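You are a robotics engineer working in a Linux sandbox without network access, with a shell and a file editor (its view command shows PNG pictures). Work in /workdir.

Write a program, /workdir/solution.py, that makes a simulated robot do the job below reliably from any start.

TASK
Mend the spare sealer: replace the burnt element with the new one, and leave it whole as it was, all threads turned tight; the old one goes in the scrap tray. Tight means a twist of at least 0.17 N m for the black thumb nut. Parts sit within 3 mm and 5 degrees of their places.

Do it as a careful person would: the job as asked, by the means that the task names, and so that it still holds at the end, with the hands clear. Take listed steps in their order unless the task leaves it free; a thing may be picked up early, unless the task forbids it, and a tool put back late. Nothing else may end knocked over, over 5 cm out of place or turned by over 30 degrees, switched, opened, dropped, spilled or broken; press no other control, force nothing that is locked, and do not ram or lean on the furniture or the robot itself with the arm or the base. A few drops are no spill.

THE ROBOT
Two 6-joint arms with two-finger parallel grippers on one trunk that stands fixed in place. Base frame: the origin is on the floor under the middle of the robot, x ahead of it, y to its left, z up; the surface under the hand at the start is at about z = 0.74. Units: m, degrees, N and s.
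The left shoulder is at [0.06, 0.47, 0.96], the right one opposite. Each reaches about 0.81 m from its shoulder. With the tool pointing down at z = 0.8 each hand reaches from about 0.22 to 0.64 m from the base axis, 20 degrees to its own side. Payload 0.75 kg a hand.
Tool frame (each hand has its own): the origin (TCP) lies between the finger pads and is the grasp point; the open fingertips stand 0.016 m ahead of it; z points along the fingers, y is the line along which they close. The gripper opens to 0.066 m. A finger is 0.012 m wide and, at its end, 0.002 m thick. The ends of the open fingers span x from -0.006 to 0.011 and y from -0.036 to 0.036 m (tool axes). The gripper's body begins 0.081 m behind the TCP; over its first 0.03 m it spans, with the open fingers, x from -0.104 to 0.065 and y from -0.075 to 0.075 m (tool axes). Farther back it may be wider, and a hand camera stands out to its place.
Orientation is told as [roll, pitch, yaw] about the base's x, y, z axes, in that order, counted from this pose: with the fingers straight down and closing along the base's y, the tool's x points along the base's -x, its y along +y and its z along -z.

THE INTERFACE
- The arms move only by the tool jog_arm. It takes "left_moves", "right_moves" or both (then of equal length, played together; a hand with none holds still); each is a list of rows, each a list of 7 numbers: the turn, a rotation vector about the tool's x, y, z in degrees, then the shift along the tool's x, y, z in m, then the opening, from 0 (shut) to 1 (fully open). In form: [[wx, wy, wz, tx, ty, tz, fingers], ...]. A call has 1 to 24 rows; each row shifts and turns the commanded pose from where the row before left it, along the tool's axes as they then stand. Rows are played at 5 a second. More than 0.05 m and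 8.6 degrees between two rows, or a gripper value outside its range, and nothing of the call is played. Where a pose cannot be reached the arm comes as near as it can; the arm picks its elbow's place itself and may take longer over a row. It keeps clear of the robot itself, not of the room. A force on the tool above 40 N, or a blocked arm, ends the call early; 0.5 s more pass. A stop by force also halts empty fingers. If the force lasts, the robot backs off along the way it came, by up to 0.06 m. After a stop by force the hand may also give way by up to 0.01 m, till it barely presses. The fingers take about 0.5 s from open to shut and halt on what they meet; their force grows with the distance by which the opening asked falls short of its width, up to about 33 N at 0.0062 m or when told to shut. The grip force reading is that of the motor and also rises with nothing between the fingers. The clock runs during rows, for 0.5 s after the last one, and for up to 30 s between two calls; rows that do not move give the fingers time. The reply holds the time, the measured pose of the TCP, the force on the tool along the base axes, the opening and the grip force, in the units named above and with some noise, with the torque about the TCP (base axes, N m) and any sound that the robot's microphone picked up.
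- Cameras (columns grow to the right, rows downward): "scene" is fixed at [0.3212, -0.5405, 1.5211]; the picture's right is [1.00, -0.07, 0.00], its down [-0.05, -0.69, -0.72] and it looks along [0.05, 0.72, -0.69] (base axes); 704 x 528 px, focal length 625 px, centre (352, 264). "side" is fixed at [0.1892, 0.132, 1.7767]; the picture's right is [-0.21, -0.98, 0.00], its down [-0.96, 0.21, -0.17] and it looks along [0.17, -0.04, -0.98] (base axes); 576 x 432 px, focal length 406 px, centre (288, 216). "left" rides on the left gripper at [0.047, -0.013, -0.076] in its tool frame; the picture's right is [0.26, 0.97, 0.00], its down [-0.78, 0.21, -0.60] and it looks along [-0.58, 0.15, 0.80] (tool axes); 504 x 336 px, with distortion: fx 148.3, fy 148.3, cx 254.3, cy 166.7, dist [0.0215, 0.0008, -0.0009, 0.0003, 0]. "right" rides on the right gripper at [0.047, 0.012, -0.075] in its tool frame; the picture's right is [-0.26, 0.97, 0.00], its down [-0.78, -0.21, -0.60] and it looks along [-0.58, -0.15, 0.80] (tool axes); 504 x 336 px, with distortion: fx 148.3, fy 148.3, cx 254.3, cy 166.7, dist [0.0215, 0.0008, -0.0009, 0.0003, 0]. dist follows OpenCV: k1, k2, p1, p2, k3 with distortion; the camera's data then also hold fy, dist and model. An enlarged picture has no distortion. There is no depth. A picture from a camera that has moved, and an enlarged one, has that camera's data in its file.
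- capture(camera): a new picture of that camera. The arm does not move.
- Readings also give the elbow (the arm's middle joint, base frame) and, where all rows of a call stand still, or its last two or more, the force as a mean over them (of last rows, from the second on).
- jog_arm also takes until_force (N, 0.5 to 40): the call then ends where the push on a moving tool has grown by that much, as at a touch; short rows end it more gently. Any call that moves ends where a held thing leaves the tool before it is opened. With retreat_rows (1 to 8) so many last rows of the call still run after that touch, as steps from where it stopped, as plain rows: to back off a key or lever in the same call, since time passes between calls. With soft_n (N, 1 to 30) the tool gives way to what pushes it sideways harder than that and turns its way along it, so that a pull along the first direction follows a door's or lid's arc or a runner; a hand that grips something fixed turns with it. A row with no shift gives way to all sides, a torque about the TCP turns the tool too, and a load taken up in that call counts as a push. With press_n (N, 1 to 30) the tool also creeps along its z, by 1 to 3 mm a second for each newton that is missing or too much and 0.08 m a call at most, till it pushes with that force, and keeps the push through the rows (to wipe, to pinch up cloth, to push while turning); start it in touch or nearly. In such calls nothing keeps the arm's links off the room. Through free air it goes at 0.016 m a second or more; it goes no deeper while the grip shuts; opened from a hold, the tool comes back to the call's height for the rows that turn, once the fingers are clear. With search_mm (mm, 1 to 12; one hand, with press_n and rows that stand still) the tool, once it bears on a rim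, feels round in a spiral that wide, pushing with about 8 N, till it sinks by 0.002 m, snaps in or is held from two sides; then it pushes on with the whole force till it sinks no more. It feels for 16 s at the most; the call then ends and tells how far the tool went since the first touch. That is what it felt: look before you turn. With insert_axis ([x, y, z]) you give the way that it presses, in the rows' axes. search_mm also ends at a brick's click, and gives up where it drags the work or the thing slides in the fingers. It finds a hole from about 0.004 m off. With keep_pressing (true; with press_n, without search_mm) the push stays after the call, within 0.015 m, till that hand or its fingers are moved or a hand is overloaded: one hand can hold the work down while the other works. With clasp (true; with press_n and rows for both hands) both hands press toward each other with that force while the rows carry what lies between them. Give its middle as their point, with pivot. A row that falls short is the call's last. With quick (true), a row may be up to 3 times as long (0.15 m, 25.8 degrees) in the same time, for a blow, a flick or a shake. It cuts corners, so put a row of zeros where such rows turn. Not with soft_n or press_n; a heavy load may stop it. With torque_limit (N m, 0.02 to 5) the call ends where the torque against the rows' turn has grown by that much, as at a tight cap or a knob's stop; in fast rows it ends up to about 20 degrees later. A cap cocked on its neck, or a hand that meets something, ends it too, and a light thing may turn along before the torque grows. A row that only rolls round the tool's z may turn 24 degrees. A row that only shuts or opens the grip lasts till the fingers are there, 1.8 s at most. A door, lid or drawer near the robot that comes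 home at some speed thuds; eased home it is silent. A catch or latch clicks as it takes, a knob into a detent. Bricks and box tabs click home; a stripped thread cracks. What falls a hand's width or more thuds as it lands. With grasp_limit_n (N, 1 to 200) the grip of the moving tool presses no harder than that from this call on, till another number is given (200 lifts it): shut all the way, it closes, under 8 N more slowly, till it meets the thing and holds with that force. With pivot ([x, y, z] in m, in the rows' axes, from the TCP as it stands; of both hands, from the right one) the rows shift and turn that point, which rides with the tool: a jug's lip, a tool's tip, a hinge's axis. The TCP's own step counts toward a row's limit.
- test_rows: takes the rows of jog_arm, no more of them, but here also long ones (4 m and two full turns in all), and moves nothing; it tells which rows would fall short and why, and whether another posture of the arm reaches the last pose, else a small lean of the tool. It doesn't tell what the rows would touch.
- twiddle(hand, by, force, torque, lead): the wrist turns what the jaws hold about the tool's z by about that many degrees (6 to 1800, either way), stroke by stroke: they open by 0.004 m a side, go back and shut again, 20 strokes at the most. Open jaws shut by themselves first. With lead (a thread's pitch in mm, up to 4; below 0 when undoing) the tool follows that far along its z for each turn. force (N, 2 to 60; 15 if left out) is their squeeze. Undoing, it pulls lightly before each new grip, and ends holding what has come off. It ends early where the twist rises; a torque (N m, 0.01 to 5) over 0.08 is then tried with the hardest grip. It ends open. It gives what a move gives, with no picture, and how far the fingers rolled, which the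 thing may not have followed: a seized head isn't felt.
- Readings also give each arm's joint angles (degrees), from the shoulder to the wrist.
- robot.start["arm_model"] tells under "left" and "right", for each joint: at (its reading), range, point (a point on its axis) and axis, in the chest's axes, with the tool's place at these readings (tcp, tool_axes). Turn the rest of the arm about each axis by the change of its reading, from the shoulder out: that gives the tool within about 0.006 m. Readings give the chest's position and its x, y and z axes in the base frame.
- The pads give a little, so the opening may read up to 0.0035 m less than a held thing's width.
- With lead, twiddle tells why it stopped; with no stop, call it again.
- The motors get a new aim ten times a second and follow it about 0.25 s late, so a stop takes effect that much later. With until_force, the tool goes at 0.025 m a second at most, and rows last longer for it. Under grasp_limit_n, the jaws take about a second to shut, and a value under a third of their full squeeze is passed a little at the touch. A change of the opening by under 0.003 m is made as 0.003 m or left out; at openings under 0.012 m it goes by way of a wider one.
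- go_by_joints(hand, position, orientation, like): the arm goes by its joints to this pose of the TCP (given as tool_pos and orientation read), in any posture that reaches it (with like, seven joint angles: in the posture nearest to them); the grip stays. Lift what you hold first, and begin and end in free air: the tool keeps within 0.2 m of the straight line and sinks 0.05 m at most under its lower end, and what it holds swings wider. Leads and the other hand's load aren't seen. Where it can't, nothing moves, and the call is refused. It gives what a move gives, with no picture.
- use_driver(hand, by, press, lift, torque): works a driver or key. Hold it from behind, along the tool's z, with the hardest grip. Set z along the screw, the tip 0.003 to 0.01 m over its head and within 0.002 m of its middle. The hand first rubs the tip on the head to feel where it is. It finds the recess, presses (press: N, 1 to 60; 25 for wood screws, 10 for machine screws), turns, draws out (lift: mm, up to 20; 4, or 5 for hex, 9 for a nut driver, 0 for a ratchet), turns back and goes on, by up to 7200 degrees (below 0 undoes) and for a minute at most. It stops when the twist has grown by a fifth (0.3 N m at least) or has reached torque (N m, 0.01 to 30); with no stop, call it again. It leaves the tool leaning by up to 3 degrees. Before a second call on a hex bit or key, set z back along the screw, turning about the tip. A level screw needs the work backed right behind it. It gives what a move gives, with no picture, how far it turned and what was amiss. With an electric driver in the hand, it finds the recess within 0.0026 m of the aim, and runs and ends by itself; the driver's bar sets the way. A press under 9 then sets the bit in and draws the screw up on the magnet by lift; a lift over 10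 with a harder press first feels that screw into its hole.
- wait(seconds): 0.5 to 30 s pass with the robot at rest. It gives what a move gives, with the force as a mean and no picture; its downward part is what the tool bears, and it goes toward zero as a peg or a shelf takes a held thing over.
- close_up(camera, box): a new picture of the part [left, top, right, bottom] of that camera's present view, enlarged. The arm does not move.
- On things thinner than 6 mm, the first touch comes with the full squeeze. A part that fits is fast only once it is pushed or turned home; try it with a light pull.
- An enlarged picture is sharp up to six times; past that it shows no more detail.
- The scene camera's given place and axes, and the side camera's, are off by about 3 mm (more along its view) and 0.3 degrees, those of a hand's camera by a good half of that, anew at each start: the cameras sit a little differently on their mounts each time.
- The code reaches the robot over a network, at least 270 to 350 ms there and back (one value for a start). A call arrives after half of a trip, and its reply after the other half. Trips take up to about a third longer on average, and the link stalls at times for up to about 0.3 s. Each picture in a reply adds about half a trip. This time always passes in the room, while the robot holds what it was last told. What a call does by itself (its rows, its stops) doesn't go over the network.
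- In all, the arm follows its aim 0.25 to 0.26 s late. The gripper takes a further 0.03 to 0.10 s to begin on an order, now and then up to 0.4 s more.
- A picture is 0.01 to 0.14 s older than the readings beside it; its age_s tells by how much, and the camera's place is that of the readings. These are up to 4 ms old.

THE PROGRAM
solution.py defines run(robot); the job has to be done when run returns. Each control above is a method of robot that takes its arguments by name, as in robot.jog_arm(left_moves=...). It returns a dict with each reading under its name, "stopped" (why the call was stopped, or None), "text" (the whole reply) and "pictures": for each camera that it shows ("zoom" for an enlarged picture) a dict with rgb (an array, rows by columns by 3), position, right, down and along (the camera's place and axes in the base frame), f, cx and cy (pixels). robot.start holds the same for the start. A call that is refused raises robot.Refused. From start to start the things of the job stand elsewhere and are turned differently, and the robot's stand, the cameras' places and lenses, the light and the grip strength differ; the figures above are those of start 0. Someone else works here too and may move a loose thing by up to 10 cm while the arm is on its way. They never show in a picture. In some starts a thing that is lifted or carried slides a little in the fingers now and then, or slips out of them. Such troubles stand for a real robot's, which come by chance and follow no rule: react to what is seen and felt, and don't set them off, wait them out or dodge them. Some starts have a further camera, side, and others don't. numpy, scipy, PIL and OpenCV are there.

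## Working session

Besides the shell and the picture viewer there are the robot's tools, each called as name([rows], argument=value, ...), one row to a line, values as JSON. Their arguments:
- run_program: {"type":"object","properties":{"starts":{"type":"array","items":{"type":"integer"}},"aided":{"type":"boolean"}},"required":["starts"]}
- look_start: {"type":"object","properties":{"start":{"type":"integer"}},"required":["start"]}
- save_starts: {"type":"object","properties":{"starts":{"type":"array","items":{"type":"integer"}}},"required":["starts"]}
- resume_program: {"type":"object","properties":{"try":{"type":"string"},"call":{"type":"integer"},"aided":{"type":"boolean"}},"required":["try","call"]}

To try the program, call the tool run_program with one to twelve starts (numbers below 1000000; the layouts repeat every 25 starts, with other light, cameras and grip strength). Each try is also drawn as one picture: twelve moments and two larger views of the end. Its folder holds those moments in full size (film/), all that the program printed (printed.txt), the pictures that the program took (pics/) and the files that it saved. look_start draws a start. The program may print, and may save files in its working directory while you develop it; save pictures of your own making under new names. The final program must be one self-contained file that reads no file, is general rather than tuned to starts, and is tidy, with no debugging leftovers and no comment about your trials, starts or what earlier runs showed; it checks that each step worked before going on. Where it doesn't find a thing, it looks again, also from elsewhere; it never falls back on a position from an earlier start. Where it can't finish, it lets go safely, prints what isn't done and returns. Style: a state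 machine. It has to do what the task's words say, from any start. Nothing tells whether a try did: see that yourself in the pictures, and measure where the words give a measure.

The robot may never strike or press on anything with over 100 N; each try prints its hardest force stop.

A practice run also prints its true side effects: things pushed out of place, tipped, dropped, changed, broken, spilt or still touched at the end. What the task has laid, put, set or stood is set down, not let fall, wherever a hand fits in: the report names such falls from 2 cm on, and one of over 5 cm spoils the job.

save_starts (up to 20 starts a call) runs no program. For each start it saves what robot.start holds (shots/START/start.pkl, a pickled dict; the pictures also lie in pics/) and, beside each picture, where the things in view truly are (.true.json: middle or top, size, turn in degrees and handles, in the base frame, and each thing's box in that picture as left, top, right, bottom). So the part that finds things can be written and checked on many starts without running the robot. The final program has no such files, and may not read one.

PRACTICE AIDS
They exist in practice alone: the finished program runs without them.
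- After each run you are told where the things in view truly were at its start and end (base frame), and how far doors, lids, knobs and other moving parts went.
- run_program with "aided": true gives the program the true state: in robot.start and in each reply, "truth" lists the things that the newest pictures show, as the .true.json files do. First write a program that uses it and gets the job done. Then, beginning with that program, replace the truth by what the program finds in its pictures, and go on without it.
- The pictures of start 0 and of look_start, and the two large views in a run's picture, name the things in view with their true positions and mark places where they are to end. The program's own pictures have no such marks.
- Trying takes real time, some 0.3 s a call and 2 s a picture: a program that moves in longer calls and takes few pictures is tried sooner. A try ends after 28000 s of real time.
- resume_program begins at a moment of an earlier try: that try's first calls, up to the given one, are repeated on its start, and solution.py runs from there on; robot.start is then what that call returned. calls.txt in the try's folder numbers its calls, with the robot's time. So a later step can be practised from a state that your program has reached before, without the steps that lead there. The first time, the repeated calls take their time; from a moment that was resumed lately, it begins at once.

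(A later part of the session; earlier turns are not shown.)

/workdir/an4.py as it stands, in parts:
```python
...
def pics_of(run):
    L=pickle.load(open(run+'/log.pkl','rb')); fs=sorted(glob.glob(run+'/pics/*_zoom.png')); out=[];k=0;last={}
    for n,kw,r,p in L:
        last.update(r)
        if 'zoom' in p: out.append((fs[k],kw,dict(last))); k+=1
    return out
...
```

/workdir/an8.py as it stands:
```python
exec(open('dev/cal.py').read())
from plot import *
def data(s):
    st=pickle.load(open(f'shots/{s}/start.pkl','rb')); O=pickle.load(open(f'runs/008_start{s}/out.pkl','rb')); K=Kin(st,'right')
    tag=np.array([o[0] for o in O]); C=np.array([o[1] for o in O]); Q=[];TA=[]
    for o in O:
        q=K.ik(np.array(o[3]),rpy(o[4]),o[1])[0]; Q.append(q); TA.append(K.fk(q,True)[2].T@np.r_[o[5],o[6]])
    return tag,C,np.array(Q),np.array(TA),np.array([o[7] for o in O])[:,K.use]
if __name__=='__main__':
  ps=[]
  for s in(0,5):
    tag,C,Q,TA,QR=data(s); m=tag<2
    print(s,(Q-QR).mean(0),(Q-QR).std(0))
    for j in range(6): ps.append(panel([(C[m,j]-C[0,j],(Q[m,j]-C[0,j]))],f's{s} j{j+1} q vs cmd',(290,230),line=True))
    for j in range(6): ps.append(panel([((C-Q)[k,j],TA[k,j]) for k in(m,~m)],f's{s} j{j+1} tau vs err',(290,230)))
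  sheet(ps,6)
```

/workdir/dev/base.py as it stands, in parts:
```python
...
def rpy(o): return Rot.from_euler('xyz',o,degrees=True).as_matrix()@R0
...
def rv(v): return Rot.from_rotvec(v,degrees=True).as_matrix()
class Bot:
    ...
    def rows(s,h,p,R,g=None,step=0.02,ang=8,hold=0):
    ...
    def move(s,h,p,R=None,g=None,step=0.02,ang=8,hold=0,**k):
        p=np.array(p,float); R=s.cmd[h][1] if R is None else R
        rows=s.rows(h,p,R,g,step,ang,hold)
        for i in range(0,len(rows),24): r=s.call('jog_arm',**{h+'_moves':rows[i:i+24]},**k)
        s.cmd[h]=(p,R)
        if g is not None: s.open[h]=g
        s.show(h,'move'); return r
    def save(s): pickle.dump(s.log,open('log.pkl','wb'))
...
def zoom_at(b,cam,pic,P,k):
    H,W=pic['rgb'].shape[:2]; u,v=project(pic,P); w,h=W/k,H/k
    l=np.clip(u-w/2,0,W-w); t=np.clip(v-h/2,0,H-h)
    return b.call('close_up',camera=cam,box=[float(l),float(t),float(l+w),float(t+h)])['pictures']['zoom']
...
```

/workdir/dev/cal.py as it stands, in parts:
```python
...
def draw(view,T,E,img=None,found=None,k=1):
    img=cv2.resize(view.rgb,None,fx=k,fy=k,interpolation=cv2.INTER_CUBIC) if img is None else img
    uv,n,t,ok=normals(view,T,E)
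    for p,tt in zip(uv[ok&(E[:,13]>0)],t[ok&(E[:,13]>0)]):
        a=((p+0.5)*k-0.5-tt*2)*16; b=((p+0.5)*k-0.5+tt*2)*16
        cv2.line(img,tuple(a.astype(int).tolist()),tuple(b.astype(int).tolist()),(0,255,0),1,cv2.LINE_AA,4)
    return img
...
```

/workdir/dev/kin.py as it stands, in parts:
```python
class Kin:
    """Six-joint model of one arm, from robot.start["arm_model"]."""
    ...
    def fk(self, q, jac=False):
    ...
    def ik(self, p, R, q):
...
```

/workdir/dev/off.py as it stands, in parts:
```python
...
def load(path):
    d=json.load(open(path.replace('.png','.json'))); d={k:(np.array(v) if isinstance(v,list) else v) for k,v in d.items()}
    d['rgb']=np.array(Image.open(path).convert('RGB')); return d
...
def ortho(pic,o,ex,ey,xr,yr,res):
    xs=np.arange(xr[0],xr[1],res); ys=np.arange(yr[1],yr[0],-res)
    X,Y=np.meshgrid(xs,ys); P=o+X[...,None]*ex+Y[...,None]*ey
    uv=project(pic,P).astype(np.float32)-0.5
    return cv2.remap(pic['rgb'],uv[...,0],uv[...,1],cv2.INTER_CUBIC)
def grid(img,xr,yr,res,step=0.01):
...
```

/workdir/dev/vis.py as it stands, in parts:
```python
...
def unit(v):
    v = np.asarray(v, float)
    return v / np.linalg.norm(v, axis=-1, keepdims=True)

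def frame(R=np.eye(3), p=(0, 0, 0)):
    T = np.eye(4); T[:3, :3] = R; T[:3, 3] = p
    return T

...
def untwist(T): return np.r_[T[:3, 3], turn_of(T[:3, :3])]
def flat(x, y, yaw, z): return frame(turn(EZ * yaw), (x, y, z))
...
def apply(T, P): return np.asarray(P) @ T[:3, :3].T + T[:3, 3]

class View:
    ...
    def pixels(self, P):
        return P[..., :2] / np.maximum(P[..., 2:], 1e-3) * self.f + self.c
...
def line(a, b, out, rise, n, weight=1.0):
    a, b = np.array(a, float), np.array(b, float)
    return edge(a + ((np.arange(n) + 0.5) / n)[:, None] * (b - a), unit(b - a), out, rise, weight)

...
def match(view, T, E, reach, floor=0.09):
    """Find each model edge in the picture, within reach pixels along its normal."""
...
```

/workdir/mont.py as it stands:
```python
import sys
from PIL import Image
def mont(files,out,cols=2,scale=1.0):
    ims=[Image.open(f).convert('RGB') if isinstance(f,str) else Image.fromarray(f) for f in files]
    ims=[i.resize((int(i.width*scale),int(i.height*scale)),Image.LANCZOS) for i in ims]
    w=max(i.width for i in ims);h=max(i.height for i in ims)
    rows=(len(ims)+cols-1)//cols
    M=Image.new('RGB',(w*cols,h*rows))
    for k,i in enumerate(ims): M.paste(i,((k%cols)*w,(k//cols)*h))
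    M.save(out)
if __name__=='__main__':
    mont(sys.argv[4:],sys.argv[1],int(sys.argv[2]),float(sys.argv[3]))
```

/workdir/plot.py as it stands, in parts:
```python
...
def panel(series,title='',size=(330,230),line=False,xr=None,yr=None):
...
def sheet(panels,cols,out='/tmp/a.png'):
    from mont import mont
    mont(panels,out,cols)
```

run_program(starts=[0,5])

```text
start 0: the program ran to its end; ended at 253 s after 139 calls; force stops 0; side effects: none; picture: runs/009_start0/film.png
truly, at the start (base frame, m): spare sealer middle [0.456, 0.127, 0.796], turned -93.0 degrees; new element middle [0.263, 0.07, 0.758], turned -90.0 degrees; jaw cover middle [0.454, 0.102, 0.802], turned -93.0 degrees; black thumb nut middle [0.461, 0.202, 0.814], turned -93.0 degrees; black thumb nut middle [0.448, 0.002, 0.814], turned -93.0 degrees; scrap tray top [0.568, 0.077, 0.744], turned -90.0 degrees; spare sealer arm middle [0.468, 0.327, 0.985], turned to 115.0 degrees (shut 0.0, open 115.0); strip rest middle [0.307, 0.07, 0.748], turned -90.0 degrees; folded red t-shirt middle [0.448, -0.2, 0.771], turned -88.0 degrees; folded grey t-shirt middle [0.445, -0.196, 0.75], turned -91.0 degrees; scrap tray middle [0.568, 0.077, 0.753], turned -90.0 degrees; sealer leaflet middle [0.755, 0.056, 0.873], turned -82.0 degrees; yellow t-shirt middle [0.37, -0.44, 0.77], its own corners (two of the hem, then the upper outer ends) [[0.292, -0.42, 0.742], [0.359, -0.468, 0.744], [0.359, -0.526, 0.741], [0.314, -0.351, 0.741]], the middle of its top edge [0.469, -0.464, 0.749], 17% lying open
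truly, at the end (base frame, m): spare sealer middle [0.456, 0.127, 0.796], turned -93.0 degrees; new element middle [0.263, 0.07, 0.758], turned -90.0 degrees; jaw cover middle [0.454, 0.102, 0.802], turned -93.0 degrees; black thumb nut middle [0.461, 0.202, 0.814], turned -93.0 degrees; black thumb nut middle [0.448, 0.002, 0.814], turned -93.0 degrees; scrap tray top [0.568, 0.077, 0.744], turned -90.0 degrees; strip rest middle [0.307, 0.07, 0.748], turned -90.0 degrees; spare sealer arm middle [0.468, 0.327, 0.985], turned to 115.0 degrees (shut 0.0, open 115.0); folded red t-shirt middle [0.448, -0.2, 0.771], turned -88.0 degrees; folded grey t-shirt middle [0.445, -0.196, 0.75], turned -91.0 degrees; scrap tray middle [0.568, 0.077, 0.753], turned -90.0 degrees; sealer leaflet middle [0.755, 0.056, 0.873], turned -82.0 degrees; yellow t-shirt middle [0.37, -0.44, 0.77], its own corners (two of the hem, then the upper outer ends) [[0.292, -0.42, 0.742], [0.359, -0.468, 0.744], [0.359, -0.526, 0.741], [0.314, -0.351, 0.741]], the middle of its top edge [0.469, -0.464, 0.749], 17% lying open
truly, parts that move: spare sealer arm turns from 0 (shut) to 115 (open) degrees: 115 at the start, 115 to 115 on the way, 115 at the end

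start 5: the program ran to its end; ended at 257 s after 139 calls; force stops 0; side effects: none; picture: runs/009_start5/film.png
truly, at the start (base frame, m): spare sealer middle [0.47, 0.082, 0.796], turned -91.0 degrees; new element middle [0.293, -0.013, 0.758], turned -84.0 degrees; jaw cover middle [0.47, 0.057, 0.802], turned -91.0 degrees; black thumb nut middle [0.471, 0.157, 0.814], turned -91.0 degrees; black thumb nut middle [0.469, -0.043, 0.814], turned -91.0 degrees; scrap tray top [0.589, 0.031, 0.744], turned -88.0 degrees; spare sealer arm middle [0.472, 0.283, 0.985], turned to 115.0 degrees (shut 0.0, open 115.0); strip rest middle [0.337, -0.008, 0.748], turned -84.0 degrees; folded red t-shirt middle [0.476, -0.249, 0.771], turned -87.0 degrees; folded grey t-shirt middle [0.473, -0.245, 0.75], turned -89.0 degrees; scrap tray middle [0.589, 0.031, 0.753], turned -88.0 degrees
truly, at the end (base frame, m): spare sealer middle [0.47, 0.082, 0.796], turned -91.0 degrees; new element middle [0.293, -0.013, 0.758], turned -84.0 degrees; jaw cover middle [0.47, 0.057, 0.802], turned -91.0 degrees; black thumb nut middle [0.471, 0.157, 0.814], turned -91.0 degrees; black thumb nut middle [0.469, -0.043, 0.814], turned -91.0 degrees; scrap tray top [0.589, 0.031, 0.744], turned -88.0 degrees; strip rest middle [0.337, -0.008, 0.748], turned -84.0 degrees; spare sealer arm middle [0.472, 0.283, 0.985], turned to 115.0 degrees (shut 0.0, open 115.0); folded red t-shirt middle [0.476, -0.249, 0.771], turned -87.0 degrees; folded grey t-shirt middle [0.473, -0.245, 0.75], turned -89.0 degrees; scrap tray middle [0.589, 0.031, 0.753], turned -88.0 degrees; sealer leaflet middle [0.818, -0.06, 0.873], turned -86.0 degrees
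truly, parts that move: spare sealer arm turns from 0 (shut) to 115 (open) degrees: 115 at the start, 115 to 115 on the way, 115 at the end
```

```bash
cd /workdir && cat > an10.py <<'E'
exec(open('an8.py').read().split("if __name__")[0].replace('008','009'))
np.set_printoptions(precision=2)
ps=[]
for s in(0,5):
    tag,C,Q,TA,QR=data(s); O=pickle.load(open(f'runs/009_start{s}/out.pkl','rb'))
    E=C-Q
    for t in range(1,10):
        i=np.where(tag==t)[0]; print(s,t,'diff rms',np.sqrt((np.diff(E[i],axis=0)**2).mean(0)/2),'std',E[i].std(0),'mean',E[i].mean(0))
    for j in range(6): ps.append(panel([(np.where(tag==t)[0],E[tag==t,j]) for t in range(10)],f's{s} j{j+1}',(580,230)))
sheet(ps,3)
E
python3 an10.py
```

```text
0 1 diff rms [0.   0.   0.03 0.01 0.02 0.02] std [0.01 0.01 0.08 0.05 0.06 0.05] mean [ 0.21  0.34  0.57  0.15 -0.06  0.39]
0 2 diff rms [0.02 0.05 0.06 0.04 0.1  0.03] std [0.04 0.08 0.12 0.05 0.12 0.05] mean [0.29 0.41 0.19 0.26 0.34 0.46]
0 3 diff rms [0.04 0.07 0.09 0.06 0.17 0.07] std [0.06 0.1  0.17 0.06 0.15 0.09] mean [0.24 0.12 0.55 0.19 0.23 0.22]
0 4 diff rms [0.04 0.1  0.08 0.07 0.22 0.05] std [0.05 0.17 0.36 0.13 0.32 0.06] mean [ 0.13 -0.16  1.05  0.06 -0.21  0.27]
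0 5 diff rms [0.01 0.04 0.05 0.05 0.1  0.15] std [0.03 0.07 0.08 0.09 0.11 0.14] mean [ 0.04 -0.46  1.75 -0.07 -0.92  0.51]
0 6 diff rms [0.02 0.02 0.04 0.05 0.11 0.11] std [0.03 0.03 0.06 0.06 0.1  0.11] mean [-0.03 -0.56  1.69 -0.14 -0.52  0.5 ]
0 7 diff rms [0. 0. 0. 0. 0. 0.] std [0. 0. 0. 0. 0. 0.] mean [-0.04 -0.61  1.73 -0.12 -0.62  0.44]
0 8 diff rms [0.08 0.13 0.16 0.11 0.16 0.14] std [0.07 0.14 0.21 0.1  0.17 0.15] mean [ 0.06 -0.14  1.9  -0.04 -0.61  0.36]
0 9 diff rms [0.06 0.14 0.17 0.11 0.2  0.13] std [0.13 0.31 0.75 0.15 0.54 0.26] mean [-0.4  -1.06 -0.03 -0.42  0.2   0.21]
5 1 diff rms [0.01 0.02 0.03 0.01 0.02 0.01] std [0.02 0.04 0.08 0.04 0.07 0.02] mean [ 0.23  0.36  0.59 -0.02  0.04  0.6 ]
5 2 diff rms [0.03 0.03 0.07 0.03 0.06 0.06] std [0.04 0.07 0.1  0.04 0.09 0.09] mean [0.35 0.21 0.46 0.07 0.18 0.47]
5 3 diff rms [0.05 0.06 0.08 0.1  0.12 0.07] std [0.07 0.07 0.1  0.14 0.12 0.15] mean [ 0.36 -0.06  0.83  0.11  0.03  0.36]
5 4 diff rms [0.04 0.08 0.08 0.07 0.22 0.08] std [0.07 0.12 0.28 0.07 0.3  0.1 ] mean [ 0.19 -0.31  1.22  0.07 -0.43  0.39]
5 5 diff rms [0.01 0.03 0.03 0.06 0.11 0.12] std [0.02 0.07 0.07 0.09 0.12 0.11] mean [ 0.05 -0.57  1.72 -0.14 -0.9   0.64]
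5 6 diff rms [0.01 0.03 0.05 0.09 0.13 0.12] std [0.01 0.03 0.05 0.08 0.12 0.13] mean [ 0.05 -0.61  1.78 -0.23 -0.86  0.63]
5 7 diff rms [0.01 0.02 0.05 0.1  0.14 0.04] std [0.01 0.03 0.05 0.09 0.17 0.04] mean [ 0.05 -0.66  1.84 -0.23 -0.9   0.38]
5 8 diff rms [0.07 0.08 0.13 0.13 0.16 0.14] std [0.05 0.12 0.12 0.12 0.17 0.15] mean [ 0.15 -0.27  2.14 -0.08 -0.83  0.52]
5 9 diff rms [0.06 0.1  0.16 0.08 0.26 0.14] std [0.12 0.3  0.72 0.12 0.58 0.31] mean [-0.42 -1.27  0.16 -0.53 -0.    0.21]
```

View /tmp/a.png

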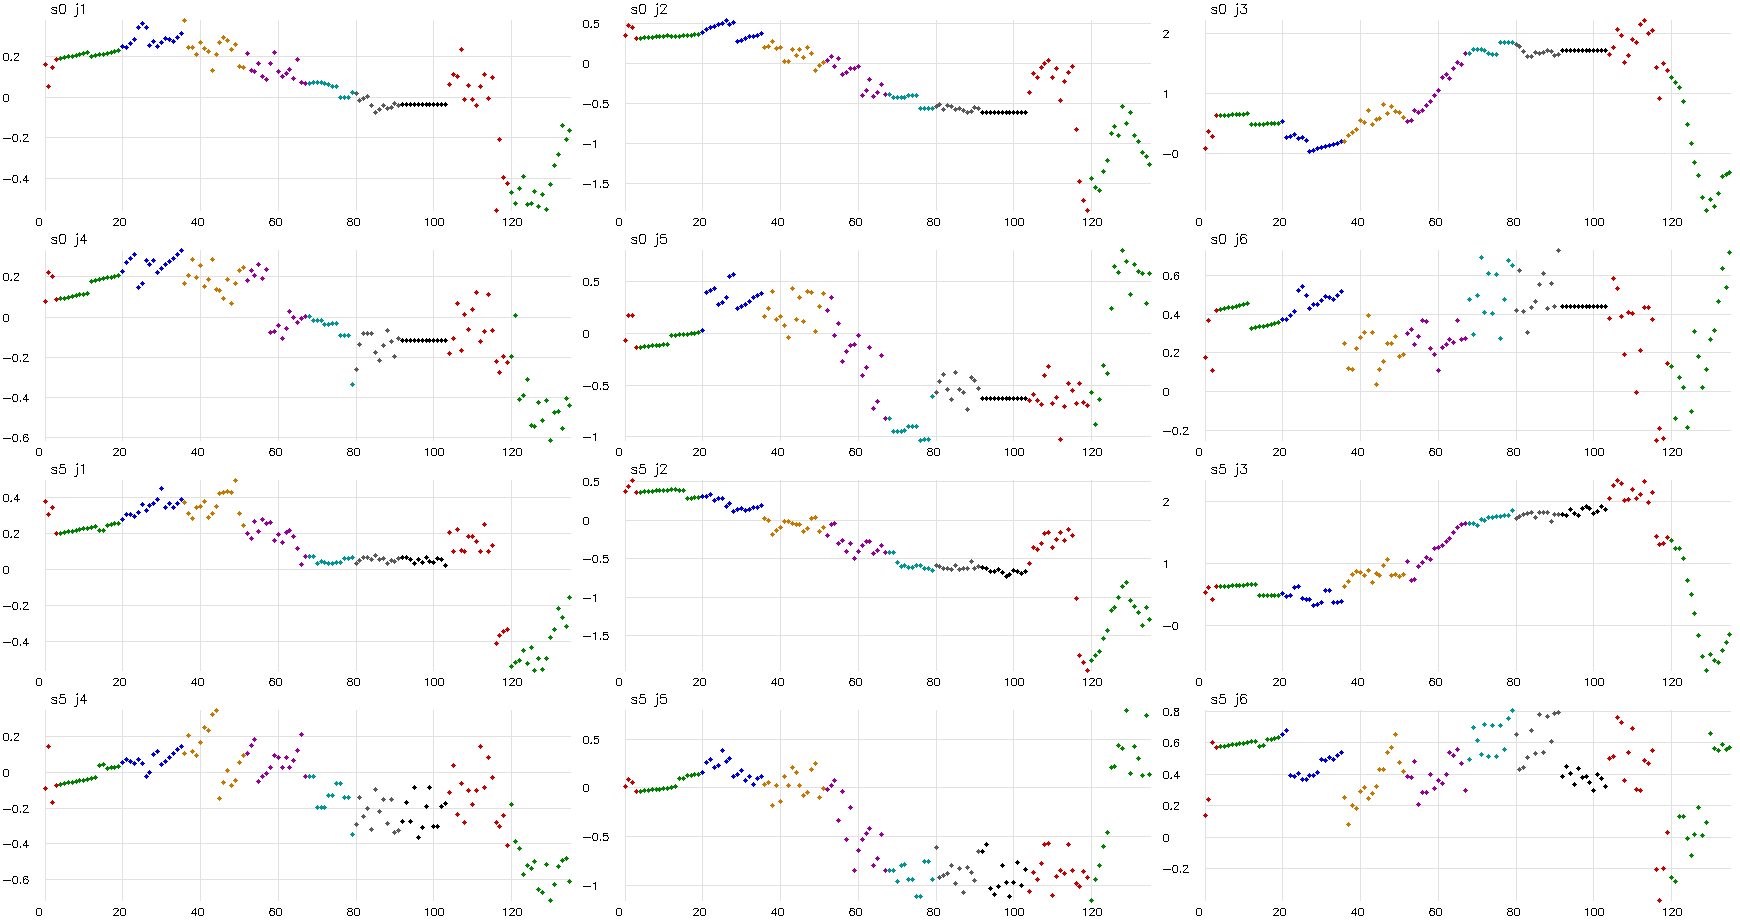

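```bash
cd /workdir && sed -n '60,62p' runs/009_start0/calls.txt | cut -c1-600; cat > an11.py <<'E'
exec(open('an8.py').read().split("if __name__")[0].replace('008','009'))
np.set_printoptions(precision=2)
s=0
tag,C,Q,TA,QR=data(s); st=pickle.load(open(f'shots/{s}/start.pkl','rb')); K=Kin(st,'right')
b=Bot.__new__(Bot); b.open={'right':1}
for name,f in dict(none=lambda r:r,r4=lambda r:np.round(r,4),r5=lambda r:np.round(r,5),r41=lambda r:np.r_[np.round(r[:3],1),np.round(r[3:],4)],r42=lambda r:np.r_[np.round(r[:3],2),np.round(r[3:],4)],r1=lambda r:np.r_[np.round(r[:3],1),r[3:]],r2=lambda r:np.r_[np.round(r[:3],2),r[3:]]).items():
    T=frame(*K.fk(C[0])[::-1]); E=[C[0]-Q[0]]
    for i in range(1,len(C)):
        b.cmd={'right':K.fk(C[i-1])}
        for r in b.rows('right',*K.fk(C[i]),step={4:.0002,9:.0005}.get(tag[i],.02)):
            r=f(np.array(r)); T=T@frame(rv(r[:3]),r[3:6])
        E.append(K.ik(T[:3,3],T[:3,:3],C[i])[0]-Q[i])
    E=np.array(E); print(name,[E[tag==t].mean(0) for t in(2,3,4,8,9)],E[tag==9].std(0))
E
python3 an11.py
```

```text
60 91.5 s jog_arm
61 94.1 s jog_arm
62 96.5 s jog_arm
none [array([0.29, 0.41, 0.19, 0.26, 0.34, 0.46]), array([0.24, 0.12, 0.55, 0.19, 0.23, 0.22]), array([ 0.13, -0.16,  1.05,  0.06, -0.21,  0.27]), array([ 0.06, -0.14,  1.9 , -0.04, -0.61,  0.36]), array([-0.4 , -1.06, -0.03, -0.42,  0.2 ,  0.21])] [0.13 0.31 0.75 0.15 0.54 0.26]
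r4 [array([ 0.23,  0.68, -0.09,  0.26,  0.36,  0.41]), array([0.21, 0.56, 0.07, 0.18, 0.27, 0.2 ]), array([ 0.29,  0.49, -0.07,  0.09,  0.25,  0.45]), array([0.29, 0.62, 0.15, 0.01, 0.35, 0.67]), array([-0.14, -0.87, -0.32, -0.39,  0.29,  0.48])] [0.06 0.14 0.2  0.15 0.24 0.19]
r5 [array([0.28, 0.41, 0.2 , 0.26, 0.34, 0.46]), array([0.23, 0.12, 0.55, 0.19, 0.23, 0.21]), array([ 0.1 , -0.17,  1.03,  0.05, -0.18,  0.25]), array([ 0.03, -0.17,  1.9 , -0.05, -0.58,  0.33]), array([-0.44, -1.09, -0.08, -0.42,  0.27,  0.18])] [0.13 0.31 0.76 0.15 0.56 0.26]
r41 [array([ 0.23,  0.82, -0.33,  0.27,  0.66,  0.38]), array([ 0.13,  0.93, -0.56,  0.37,  1.07, -0.15]), array([ 0.33, -0.26,  1.18, -0.01, -1.21, -0.11]), array([ 0.52, -1.02,  2.92, -0.56, -3.23,  0.26]), array([ 2.9 , -2.65,  2.37, -7.61, -2.15,  5.42])] [1.68 0.41 0.86 4.   1.51 3.1 ]
r42 [array([0.24, 0.63, 0.01, 0.25, 0.24, 0.43]), array([0.22, 0.51, 0.17, 0.17, 0.14, 0.24]), array([ 0.24,  0.47, -0.03,  0.2 ,  0.19,  0.22]), array([0.21, 0.52, 0.32, 0.22, 0.17, 0.21]), array([-0.25, -1.  , -0.08, -0.11, -0.04, -0.23])] [0.07 0.11 0.15 0.16 0.17 0.13]
r1 [array([ 0.28,  0.55, -0.04,  0.27,  0.64,  0.43]), array([ 0.16,  0.48, -0.07,  0.37,  1.02, -0.13]), array([ 0.17, -0.89,  2.26, -0.03, -1.65, -0.29]), array([ 0.29, -1.72,  4.58, -0.6 , -4.16, -0.04]), array([ 2.65, -2.85,  2.67, -7.61, -2.26,  5.15])] [1.76 0.56 1.38 3.99 1.87 3.16]
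r2 [array([0.29, 0.36, 0.29, 0.26, 0.22, 0.48]), array([0.24, 0.06, 0.66, 0.17, 0.1 , 0.26]), array([ 0.09, -0.18,  1.09,  0.18, -0.26,  0.04]), array([-0.02, -0.23,  2.06,  0.17, -0.8 , -0.1 ]), array([-0.51, -1.19,  0.21, -0.13, -0.12, -0.5 ])] [0.16 0.26 0.66 0.15 0.42 0.18]
```

```bash
cd /workdir && cat > an12.py <<'E'
exec(open('an4.py').read().split("if __name__")[0])
from scipy.optimize import least_squares
from mont import mont
G=[]
for s in (1,5,7,11):
    ps=pics_of(f'runs/007_start{s}')
    for h in('left','right'):
        g=[]
        for f,kw,L in ps:
            if kw['box']==[189,110,315,194] and kw['camera']==h:
                v=View(load(f)); tool=frame(rpy(L[h+'_orientation']),L[h+'_tool_pos']); g.append((v,inv(v.pose)@tool,L[h+'_grip_width']))
        G.append(g); print(s,h,[x[2] for x in g],untwist(inv(g[0][1])))
P0=dict(x1=.006,x0=-.006,z=.016,t=.002,y=0,ax=.25,ay=.4,cx=-.05,cy=0,zc=.016)
def model(P,w):
    E=[]
    for s in(-1,1):
        y=s*(w/2+P['y']); A=np.array([P['x1'],y+s*P['t'],P['z']]); B=np.array([P['x1'],y,P['z']]); C=np.array([P['x0'],y,P['zc']])
        E+=[line(A+.001*np.array([P['ax'],s*P['ay'],-1]),A+.016*np.array([P['ax'],s*P['ay'],-1]),EX,LUM,12),line(B+(C-B)*.1,B+(C-B)*.9,EZ,LUM,10),line(C+.001*np.array([P['cx'],s*P['cy'],-1]),C+.016*np.array([P['cx'],s*P['cy'],-1]),-EX,LUM,12),line(A*.8+B*.2,A*.2+B*.8,EX,LUM,2)]
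    return np.vstack(E)
keys=list(P0); P=dict(P0); M=np.zeros((len(G),3))
for reach in(30,20,12,8,5,3,3,2):
    ms=[]
    for i,g in enumerate(G):
        for v,T,w in g:
            E=model(P,w); E=np.c_[E,np.arange(len(E))]; e,uv,n,ok=match(v,T@frame(p=M[i]),E,reach,0.25); ms.append((i,v,T,w,e[ok,14].astype(int),uv[ok],n[ok]))
    def f(x):
        Q={k:x[j] for j,k in enumerate(keys)}; m=x[len(keys):].reshape(-1,3)
        r=[((v.pixels(apply(T,model(Q,w)[idx,:3]+m[i]))-uv)*n).sum(1) for i,v,T,w,idx,uv,n in ms]
        return np.r_[np.concatenate(r),m.ravel()/.0015*.3,[(Q[k]-P0[k])/(.002 if k not in('ax','ay','cx','cy') else .2)*.3 for k in keys]]
    o=least_squares(f,np.r_[[P[k] for k in keys],M.ravel()],loss='cauchy',f_scale=max(.7,reach/4),x_scale='jac',max_nfev=15)
    P={k:o.x[j] for j,k in enumerate(keys)}; M=o.x[len(keys):].reshape(-1,3)
    print(reach,len(o.fun),np.median(abs(o.fun)).round(2),{k:round(float(v),4) for k,v in P.items()})
print(M*1000,M.mean(0)*1000)
mont([draw(v,T@frame(p=M[i]),model(P,w)) for i in(0,1,4,7) for v,T,w in G[i]],'/tmp/a.png',3)
E
python3 an12.py
```

```text
1 left [0.066, 0.04, 0.02] [ 0.048  -0.0126 -0.0745 -0.5439 -0.4176  1.2621]
1 right [0.066, 0.04, 0.02] [ 0.0472  0.0124 -0.0758 -0.4496 -0.5821  1.7588]
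5 left [0.066, 0.04, 0.02] [ 0.0484 -0.0129 -0.0741 -0.5442 -0.4192  1.2652]
5 right [0.066, 0.04, 0.02] [ 0.0469  0.0125 -0.0758 -0.4472 -0.582   1.7596]
7 left [0.066, 0.04, 0.02] [ 0.048  -0.0123 -0.0744 -0.543  -0.418   1.2653]
7 right [0.066, 0.04, 0.02] [ 0.047   0.0122 -0.076  -0.4485 -0.5806  1.7608]
11 left [0.066, 0.04, 0.02] [ 0.0484 -0.0126 -0.0741 -0.5453 -0.4186  1.264 ]
11 right [0.066, 0.04, 0.02] [ 0.0472  0.0124 -0.0757 -0.4496 -0.5821  1.7586]
30 1456 0.74 {'x1': 0.0079, 'x0': -0.002, 'z': 0.0178, 't': 0.0023, 'y': 0.0, 'ax': 0.2077, 'ay': 0.4196, 'cx': -0.3655, 'cy': 0.1141, 'zc': 0.0119}
20 1532 0.4 {'x1': 0.0088, 'x0': -0.001, 'z': 0.0157, 't': 0.0019, 'y': -0.0002, 'ax': 0.1633, 'ay': 0.5322, 'cx': -0.3688, 'cy': 0.1039, 'zc': 0.016}
12 1539 0.33 {'x1': 0.0089, 'x0': -0.0011, 'z': 0.0155, 't': 0.0018, 'y': -0.0001, 'ax': 0.1533, 'ay': 0.5598, 'cx': -0.3793, 'cy': 0.1081, 'zc': 0.0154}
8 1519 0.31 {'x1': 0.0089, 'x0': -0.0011, 'z': 0.0155, 't': 0.0017, 'y': -0.0001, 'ax': 0.1556, 'ay': 0.5556, 'cx': -0.3723, 'cy': 0.1057, 'zc': 0.0154}
5 1511 0.29 {'x1': 0.0089, 'x0': -0.0011, 'z': 0.0155, 't': 0.0017, 'y': -0.0001, 'ax': 0.1578, 'ay': 0.5482, 'cx': -0.3692, 'cy': 0.1042, 'zc': 0.0154}
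3 1497 0.25 {'x1': 0.0089, 'x0': -0.0011, 'z': 0.0155, 't': 0.0017, 'y': -0.0001, 'ax': 0.16, 'ay': 0.5444, 'cx': -0.3684, 'cy': 0.1037, 'zc': 0.0154}
3 1499 0.25 {'x1': 0.0089, 'x0': -0.0011, 'z': 0.0155, 't': 0.0017, 'y': -0.0001, 'ax': 0.16, 'ay': 0.5443, 'cx': -0.3688, 'cy': 0.1038, 'zc': 0.0154}
2 1495 0.24 {'x1': 0.0089, 'x0': -0.0011, 'z': 0.0155, 't': 0.0017, 'y': -0.0001, 'ax': 0.1606, 'ay': 0.5428, 'cx': -0.369, 'cy': 0.1038, 'zc': 0.0154}
[[-0.6173  0.6447  1.7233]
 [ 0.6602  2.2576 -1.9627]
 [-2.4232 -1.4381  2.0789]
 [-0.245  -0.2933  0.3046]
 [-0.3791 -0.2176  1.1775]
 [ 1.5165 -0.8934 -0.2574]
 [ 3.0403  1.0361 -2.2187]
 [ 2.7273  1.837  -2.1014]] [ 0.535   0.3666 -0.157 ]
```

View /tmp/a.png

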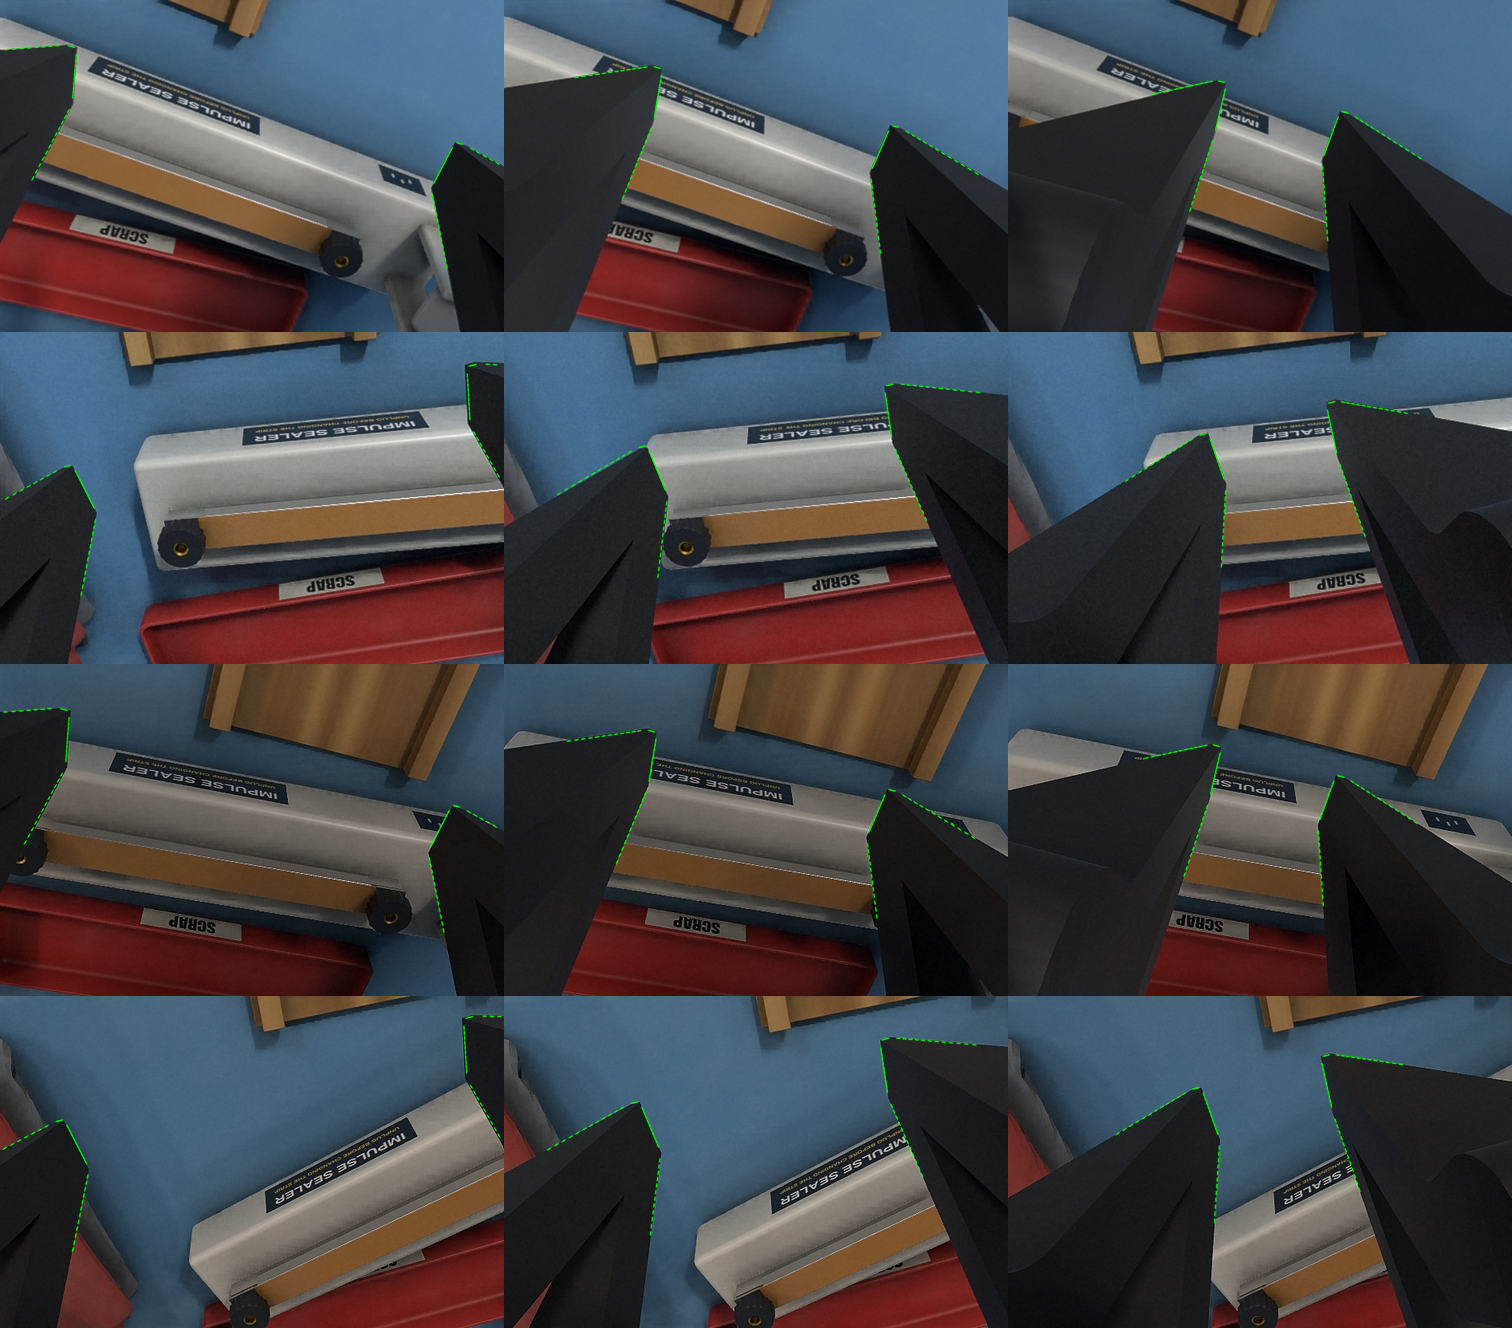

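```bash
cd /workdir && cat > dev/e8.py <<'E'
def run(robot):
    b=Bot(robot); b.show=lambda *a:None
    b.move('left',[0.22,b.cmd['left'][0][1],1.05],rpy([0,0,0]))
    b.move('left',[0.3,0.5,1.05],rpy([0,0,0]))
    h='right'; pic=robot.start['pictures']['scene']; c=np.array(pic['position'])
    b.move(h,[0.35,-0.12,1.0],rpy([0,0,0]))
    p=np.array([0.55,-0.1,1.05]); mid=p-[0.09,0,0]; d=mid-c; d/=np.linalg.norm(d)
    z=np.array([1.,0,0]); z-=d*(z@d); z/=np.linalg.norm(z)
    R=np.array([d,np.cross(z,d),z]).T
    if (R[:,0]@[0,0,-1])<0: R=R@rv([0,0,180])
    b.move(h,p,R)
    for a in(0,45,90,-45,-90):
        b.move(h,p,R@rv([0,0,a]),hold=2)
        for g in((1,0.5) if a==0 else (0.5,)):
            b.move(h,p,g=g,hold=4); zoom_at(b,'scene',pic,mid,2)
    b.save()
E
cat dev/base.py dev/kin.py dev/e8.py > solution.py
```

```text
(no output)
```

run_program(starts=[0])

```text
start 0: the program ran to its end; ended at 35 s after 21 calls; force stops 0; side effects: none; picture: runs/010_start0/film.png
truly, at the start (base frame, m): spare sealer middle [0.456, 0.127, 0.796], turned -93.0 degrees; new element middle [0.263, 0.07, 0.758], turned -90.0 degrees; jaw cover middle [0.454, 0.102, 0.802], turned -93.0 degrees; black thumb nut middle [0.461, 0.202, 0.814], turned -93.0 degrees; black thumb nut middle [0.448, 0.002, 0.814], turned -93.0 degrees; scrap tray top [0.568, 0.077, 0.744], turned -90.0 degrees; spare sealer arm middle [0.468, 0.327, 0.985], turned to 115.0 degrees (shut 0.0, open 115.0); strip rest middle [0.307, 0.07, 0.748], turned -90.0 degrees; folded red t-shirt middle [0.448, -0.2, 0.771], turned -88.0 degrees; folded grey t-shirt middle [0.445, -0.196, 0.75], turned -91.0 degrees; scrap tray middle [0.568, 0.077, 0.753], turned -90.0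 degrees; sealer leaflet middle [0.755, 0.056, 0.873], turned -82.0 degrees; yellow t-shirt middle [0.37, -0.44, 0.77], its own corners (two of the hem, then the upper outer ends) [[0.292, -0.42, 0.742], [0.359, -0.468, 0.744], [0.359, -0.526, 0.741], [0.314, -0.351, 0.741]], the middle of its top edge [0.469, -0.464, 0.749], 17% lying open
truly, at the end (base frame, m): spare sealer middle [0.456, 0.127, 0.796], turned -93.0 degrees; new element middle [0.263, 0.07, 0.758], turned -90.0 degrees; jaw cover middle [0.454, 0.102, 0.802], turned -93.0 degrees; black thumb nut middle [0.461, 0.202, 0.814], turned -93.0 degrees; black thumb nut middle [0.448, 0.002, 0.814], turned -93.0 degrees; burnt element middle [0.454, 0.102, 0.802], turned -93.0 degrees; scrap tray top [0.568, 0.077, 0.744], turned -90.0 degrees; spare sealer arm middle [0.468, 0.327, 0.985], turned to 115.0 degrees (shut 0.0, open 115.0); folded red t-shirt middle [0.448, -0.2, 0.771], turned -88.0 degrees; folded grey t-shirt middle [0.445, -0.196, 0.75], turned -91.0 degrees; sealer leaflet middle [0.755, 0.056, 0.873], turned -82.0 degrees; scrap tray middle [0.568, 0.077, 0.753], turned -90.0 degrees; strip rest middle [0.307, 0.07, 0.748], turned -90.0 degrees
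truly, parts that move: spare sealer arm turns from 0 (shut) to 115 (open) degrees: 115 at the start, 115 to 115 on the way, 115 at the end
```

```bash
cd /workdir && cat > an13.py <<'E'
exec(open('an4.py').read().split("if __name__")[0])
from mont import mont
ims=[]
for f,kw,L in pics_of('runs/010_start0'):
    pic=load(f); R=rpy(L['right_orientation']); p=np.array(L['right_tool_pos']); d=R.T@unit(p-R[:,2]*.09-pic['position'])
    a=np.degrees(np.arctan2(d[1],d[0])); side=R@unit(np.cross(d,EZ)); print(d,R.T@side,L['right_grip_width'])
    xr,yr=(-.13,.13),(-.03,.24)
    im=ortho(pic,p,side,-R[:,2],xr,yr,.0005); im=(255*(im/255.)**.55).astype(np.uint8)
    ims.append(grid(im,xr,yr,.0005,.02))
mont(ims,'/tmp/a.png',3)
E
python3 an13.py
```

```text
[ 1.     -0.0003  0.0075] [-0.0003 -1.      0.    ] 0.066
[ 1.     -0.0023  0.0009] [-0.0023 -1.      0.    ] 0.033
[ 0.9917 -0.1285  0.0007] [-0.1285 -0.9917 -0.    ] 0.033
[ 0.9908 -0.1353  0.0013] [-0.1353 -0.9908 -0.    ] 0.033
[-0.5934  0.8049  0.0013] [ 0.8049  0.5934 -0.    ] 0.033
[-0.9894  0.1449  0.0011] [ 0.1449  0.9894 -0.    ] 0.033
```

View /tmp/a.png

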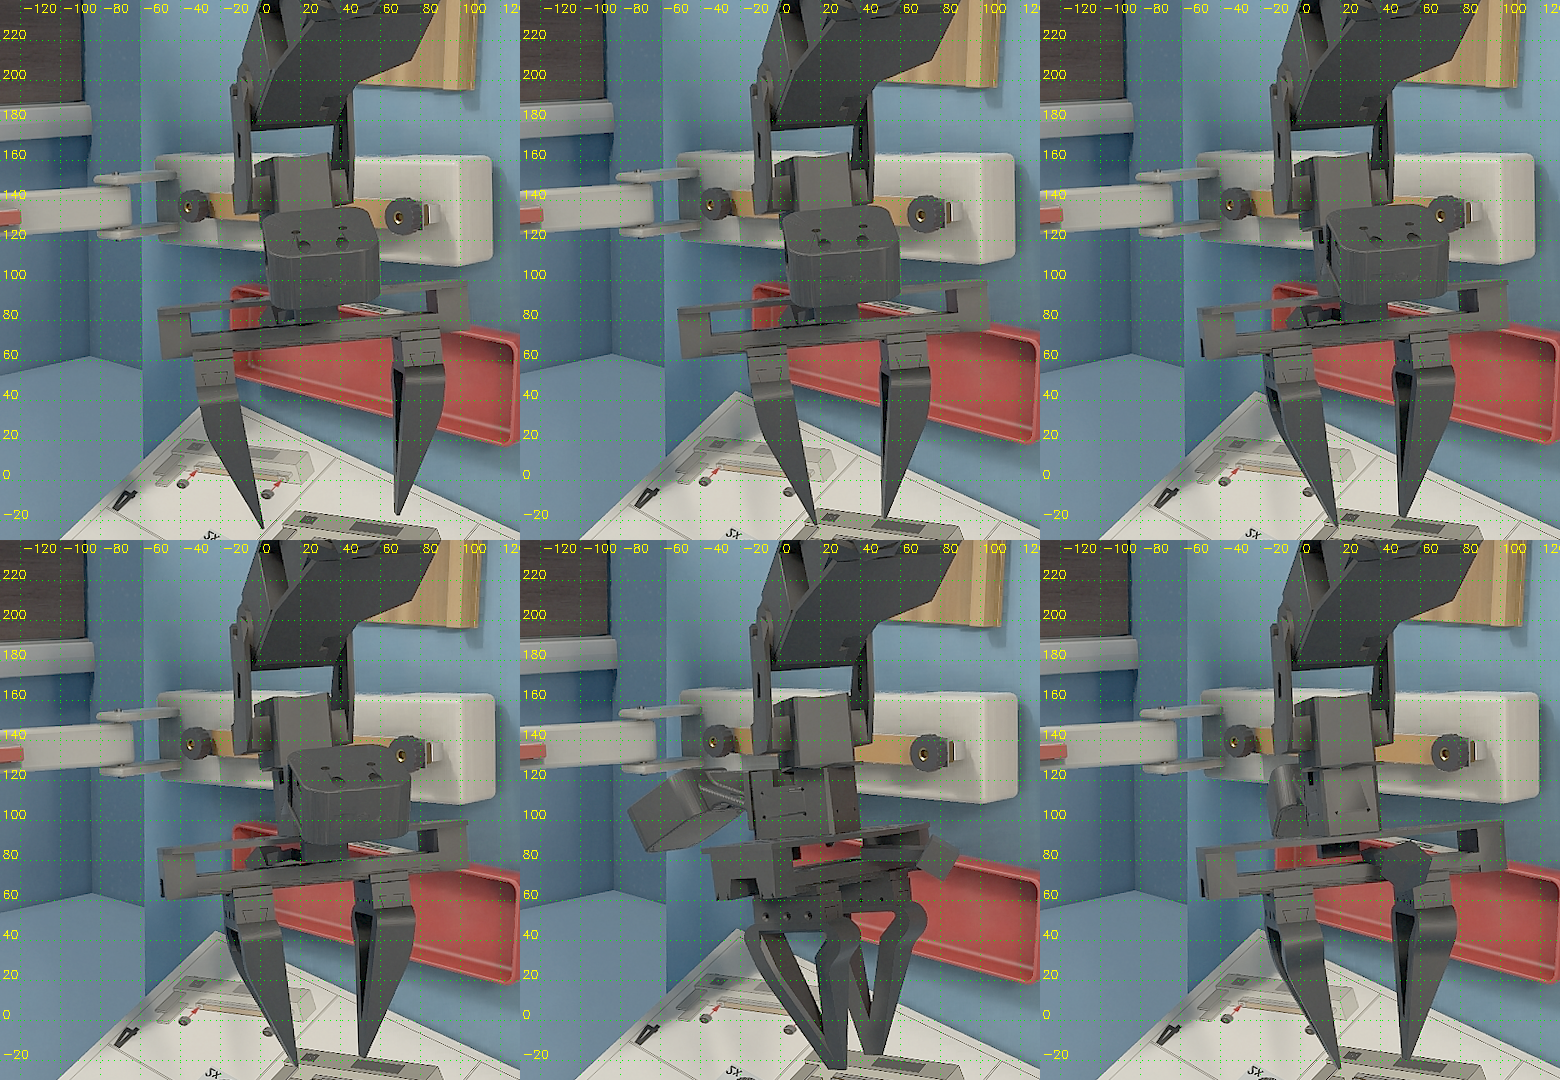

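```bash
cd /workdir && cat > an14.py <<'E'
exec(open('an4.py').read().split("if __name__")[0])
from mont import mont
ims=[]
for s in range(12):
    pic=load(f'shots/{s}/pics/000_scene.png')
    N=sorted([t['centre'] for t in json.load(open(f'shots/{s}/pics/000_side.true.json'))['things'] if 'nut' in t['name']],key=lambda p:-p[1])
    if len(N)<2: continue
    H,F=np.array(N)[:,:2]; S=flat(*(H+F)/2,np.arctan2(*(F-H)[::-1]),0.74); eye=apply(inv(S),pic['position']); print(s,eye)
    if abs(eye[1])>.4 and len(ims)<3:
        xr,yr=(-.33,-.05),(0.02,.40)
        ims.append(grid(ortho(pic,apply(S,[0,np.sign(eye[1])*.015,0]),S[:3,0],EZ,xr,yr,.0006),xr,yr,.0006,.02))
mont(ims,'/tmp/a.png',3)
E
python3 an14.py
```

```text
0 [ 0.6498 -0.0913  0.7811]
1 [ 0.9569 -0.2993  0.8679]
2 [ 0.6572 -0.0759  0.7259]
3 [ 0.6602 -0.3691  0.6769]
4 [0.4615 0.2387 0.8251]
5 [ 1.1027 -0.2432  0.8267]
6 [0.3814 0.348  0.8114]
7 [0.3132 0.2859 0.8658]
8 [ 0.8111 -0.3006  0.9983]
9 [-0.472  -0.9014  0.9676]
10 [ 0.4372 -0.417   0.788 ]
11 [-0.5762  0.1451  0.7991]
```

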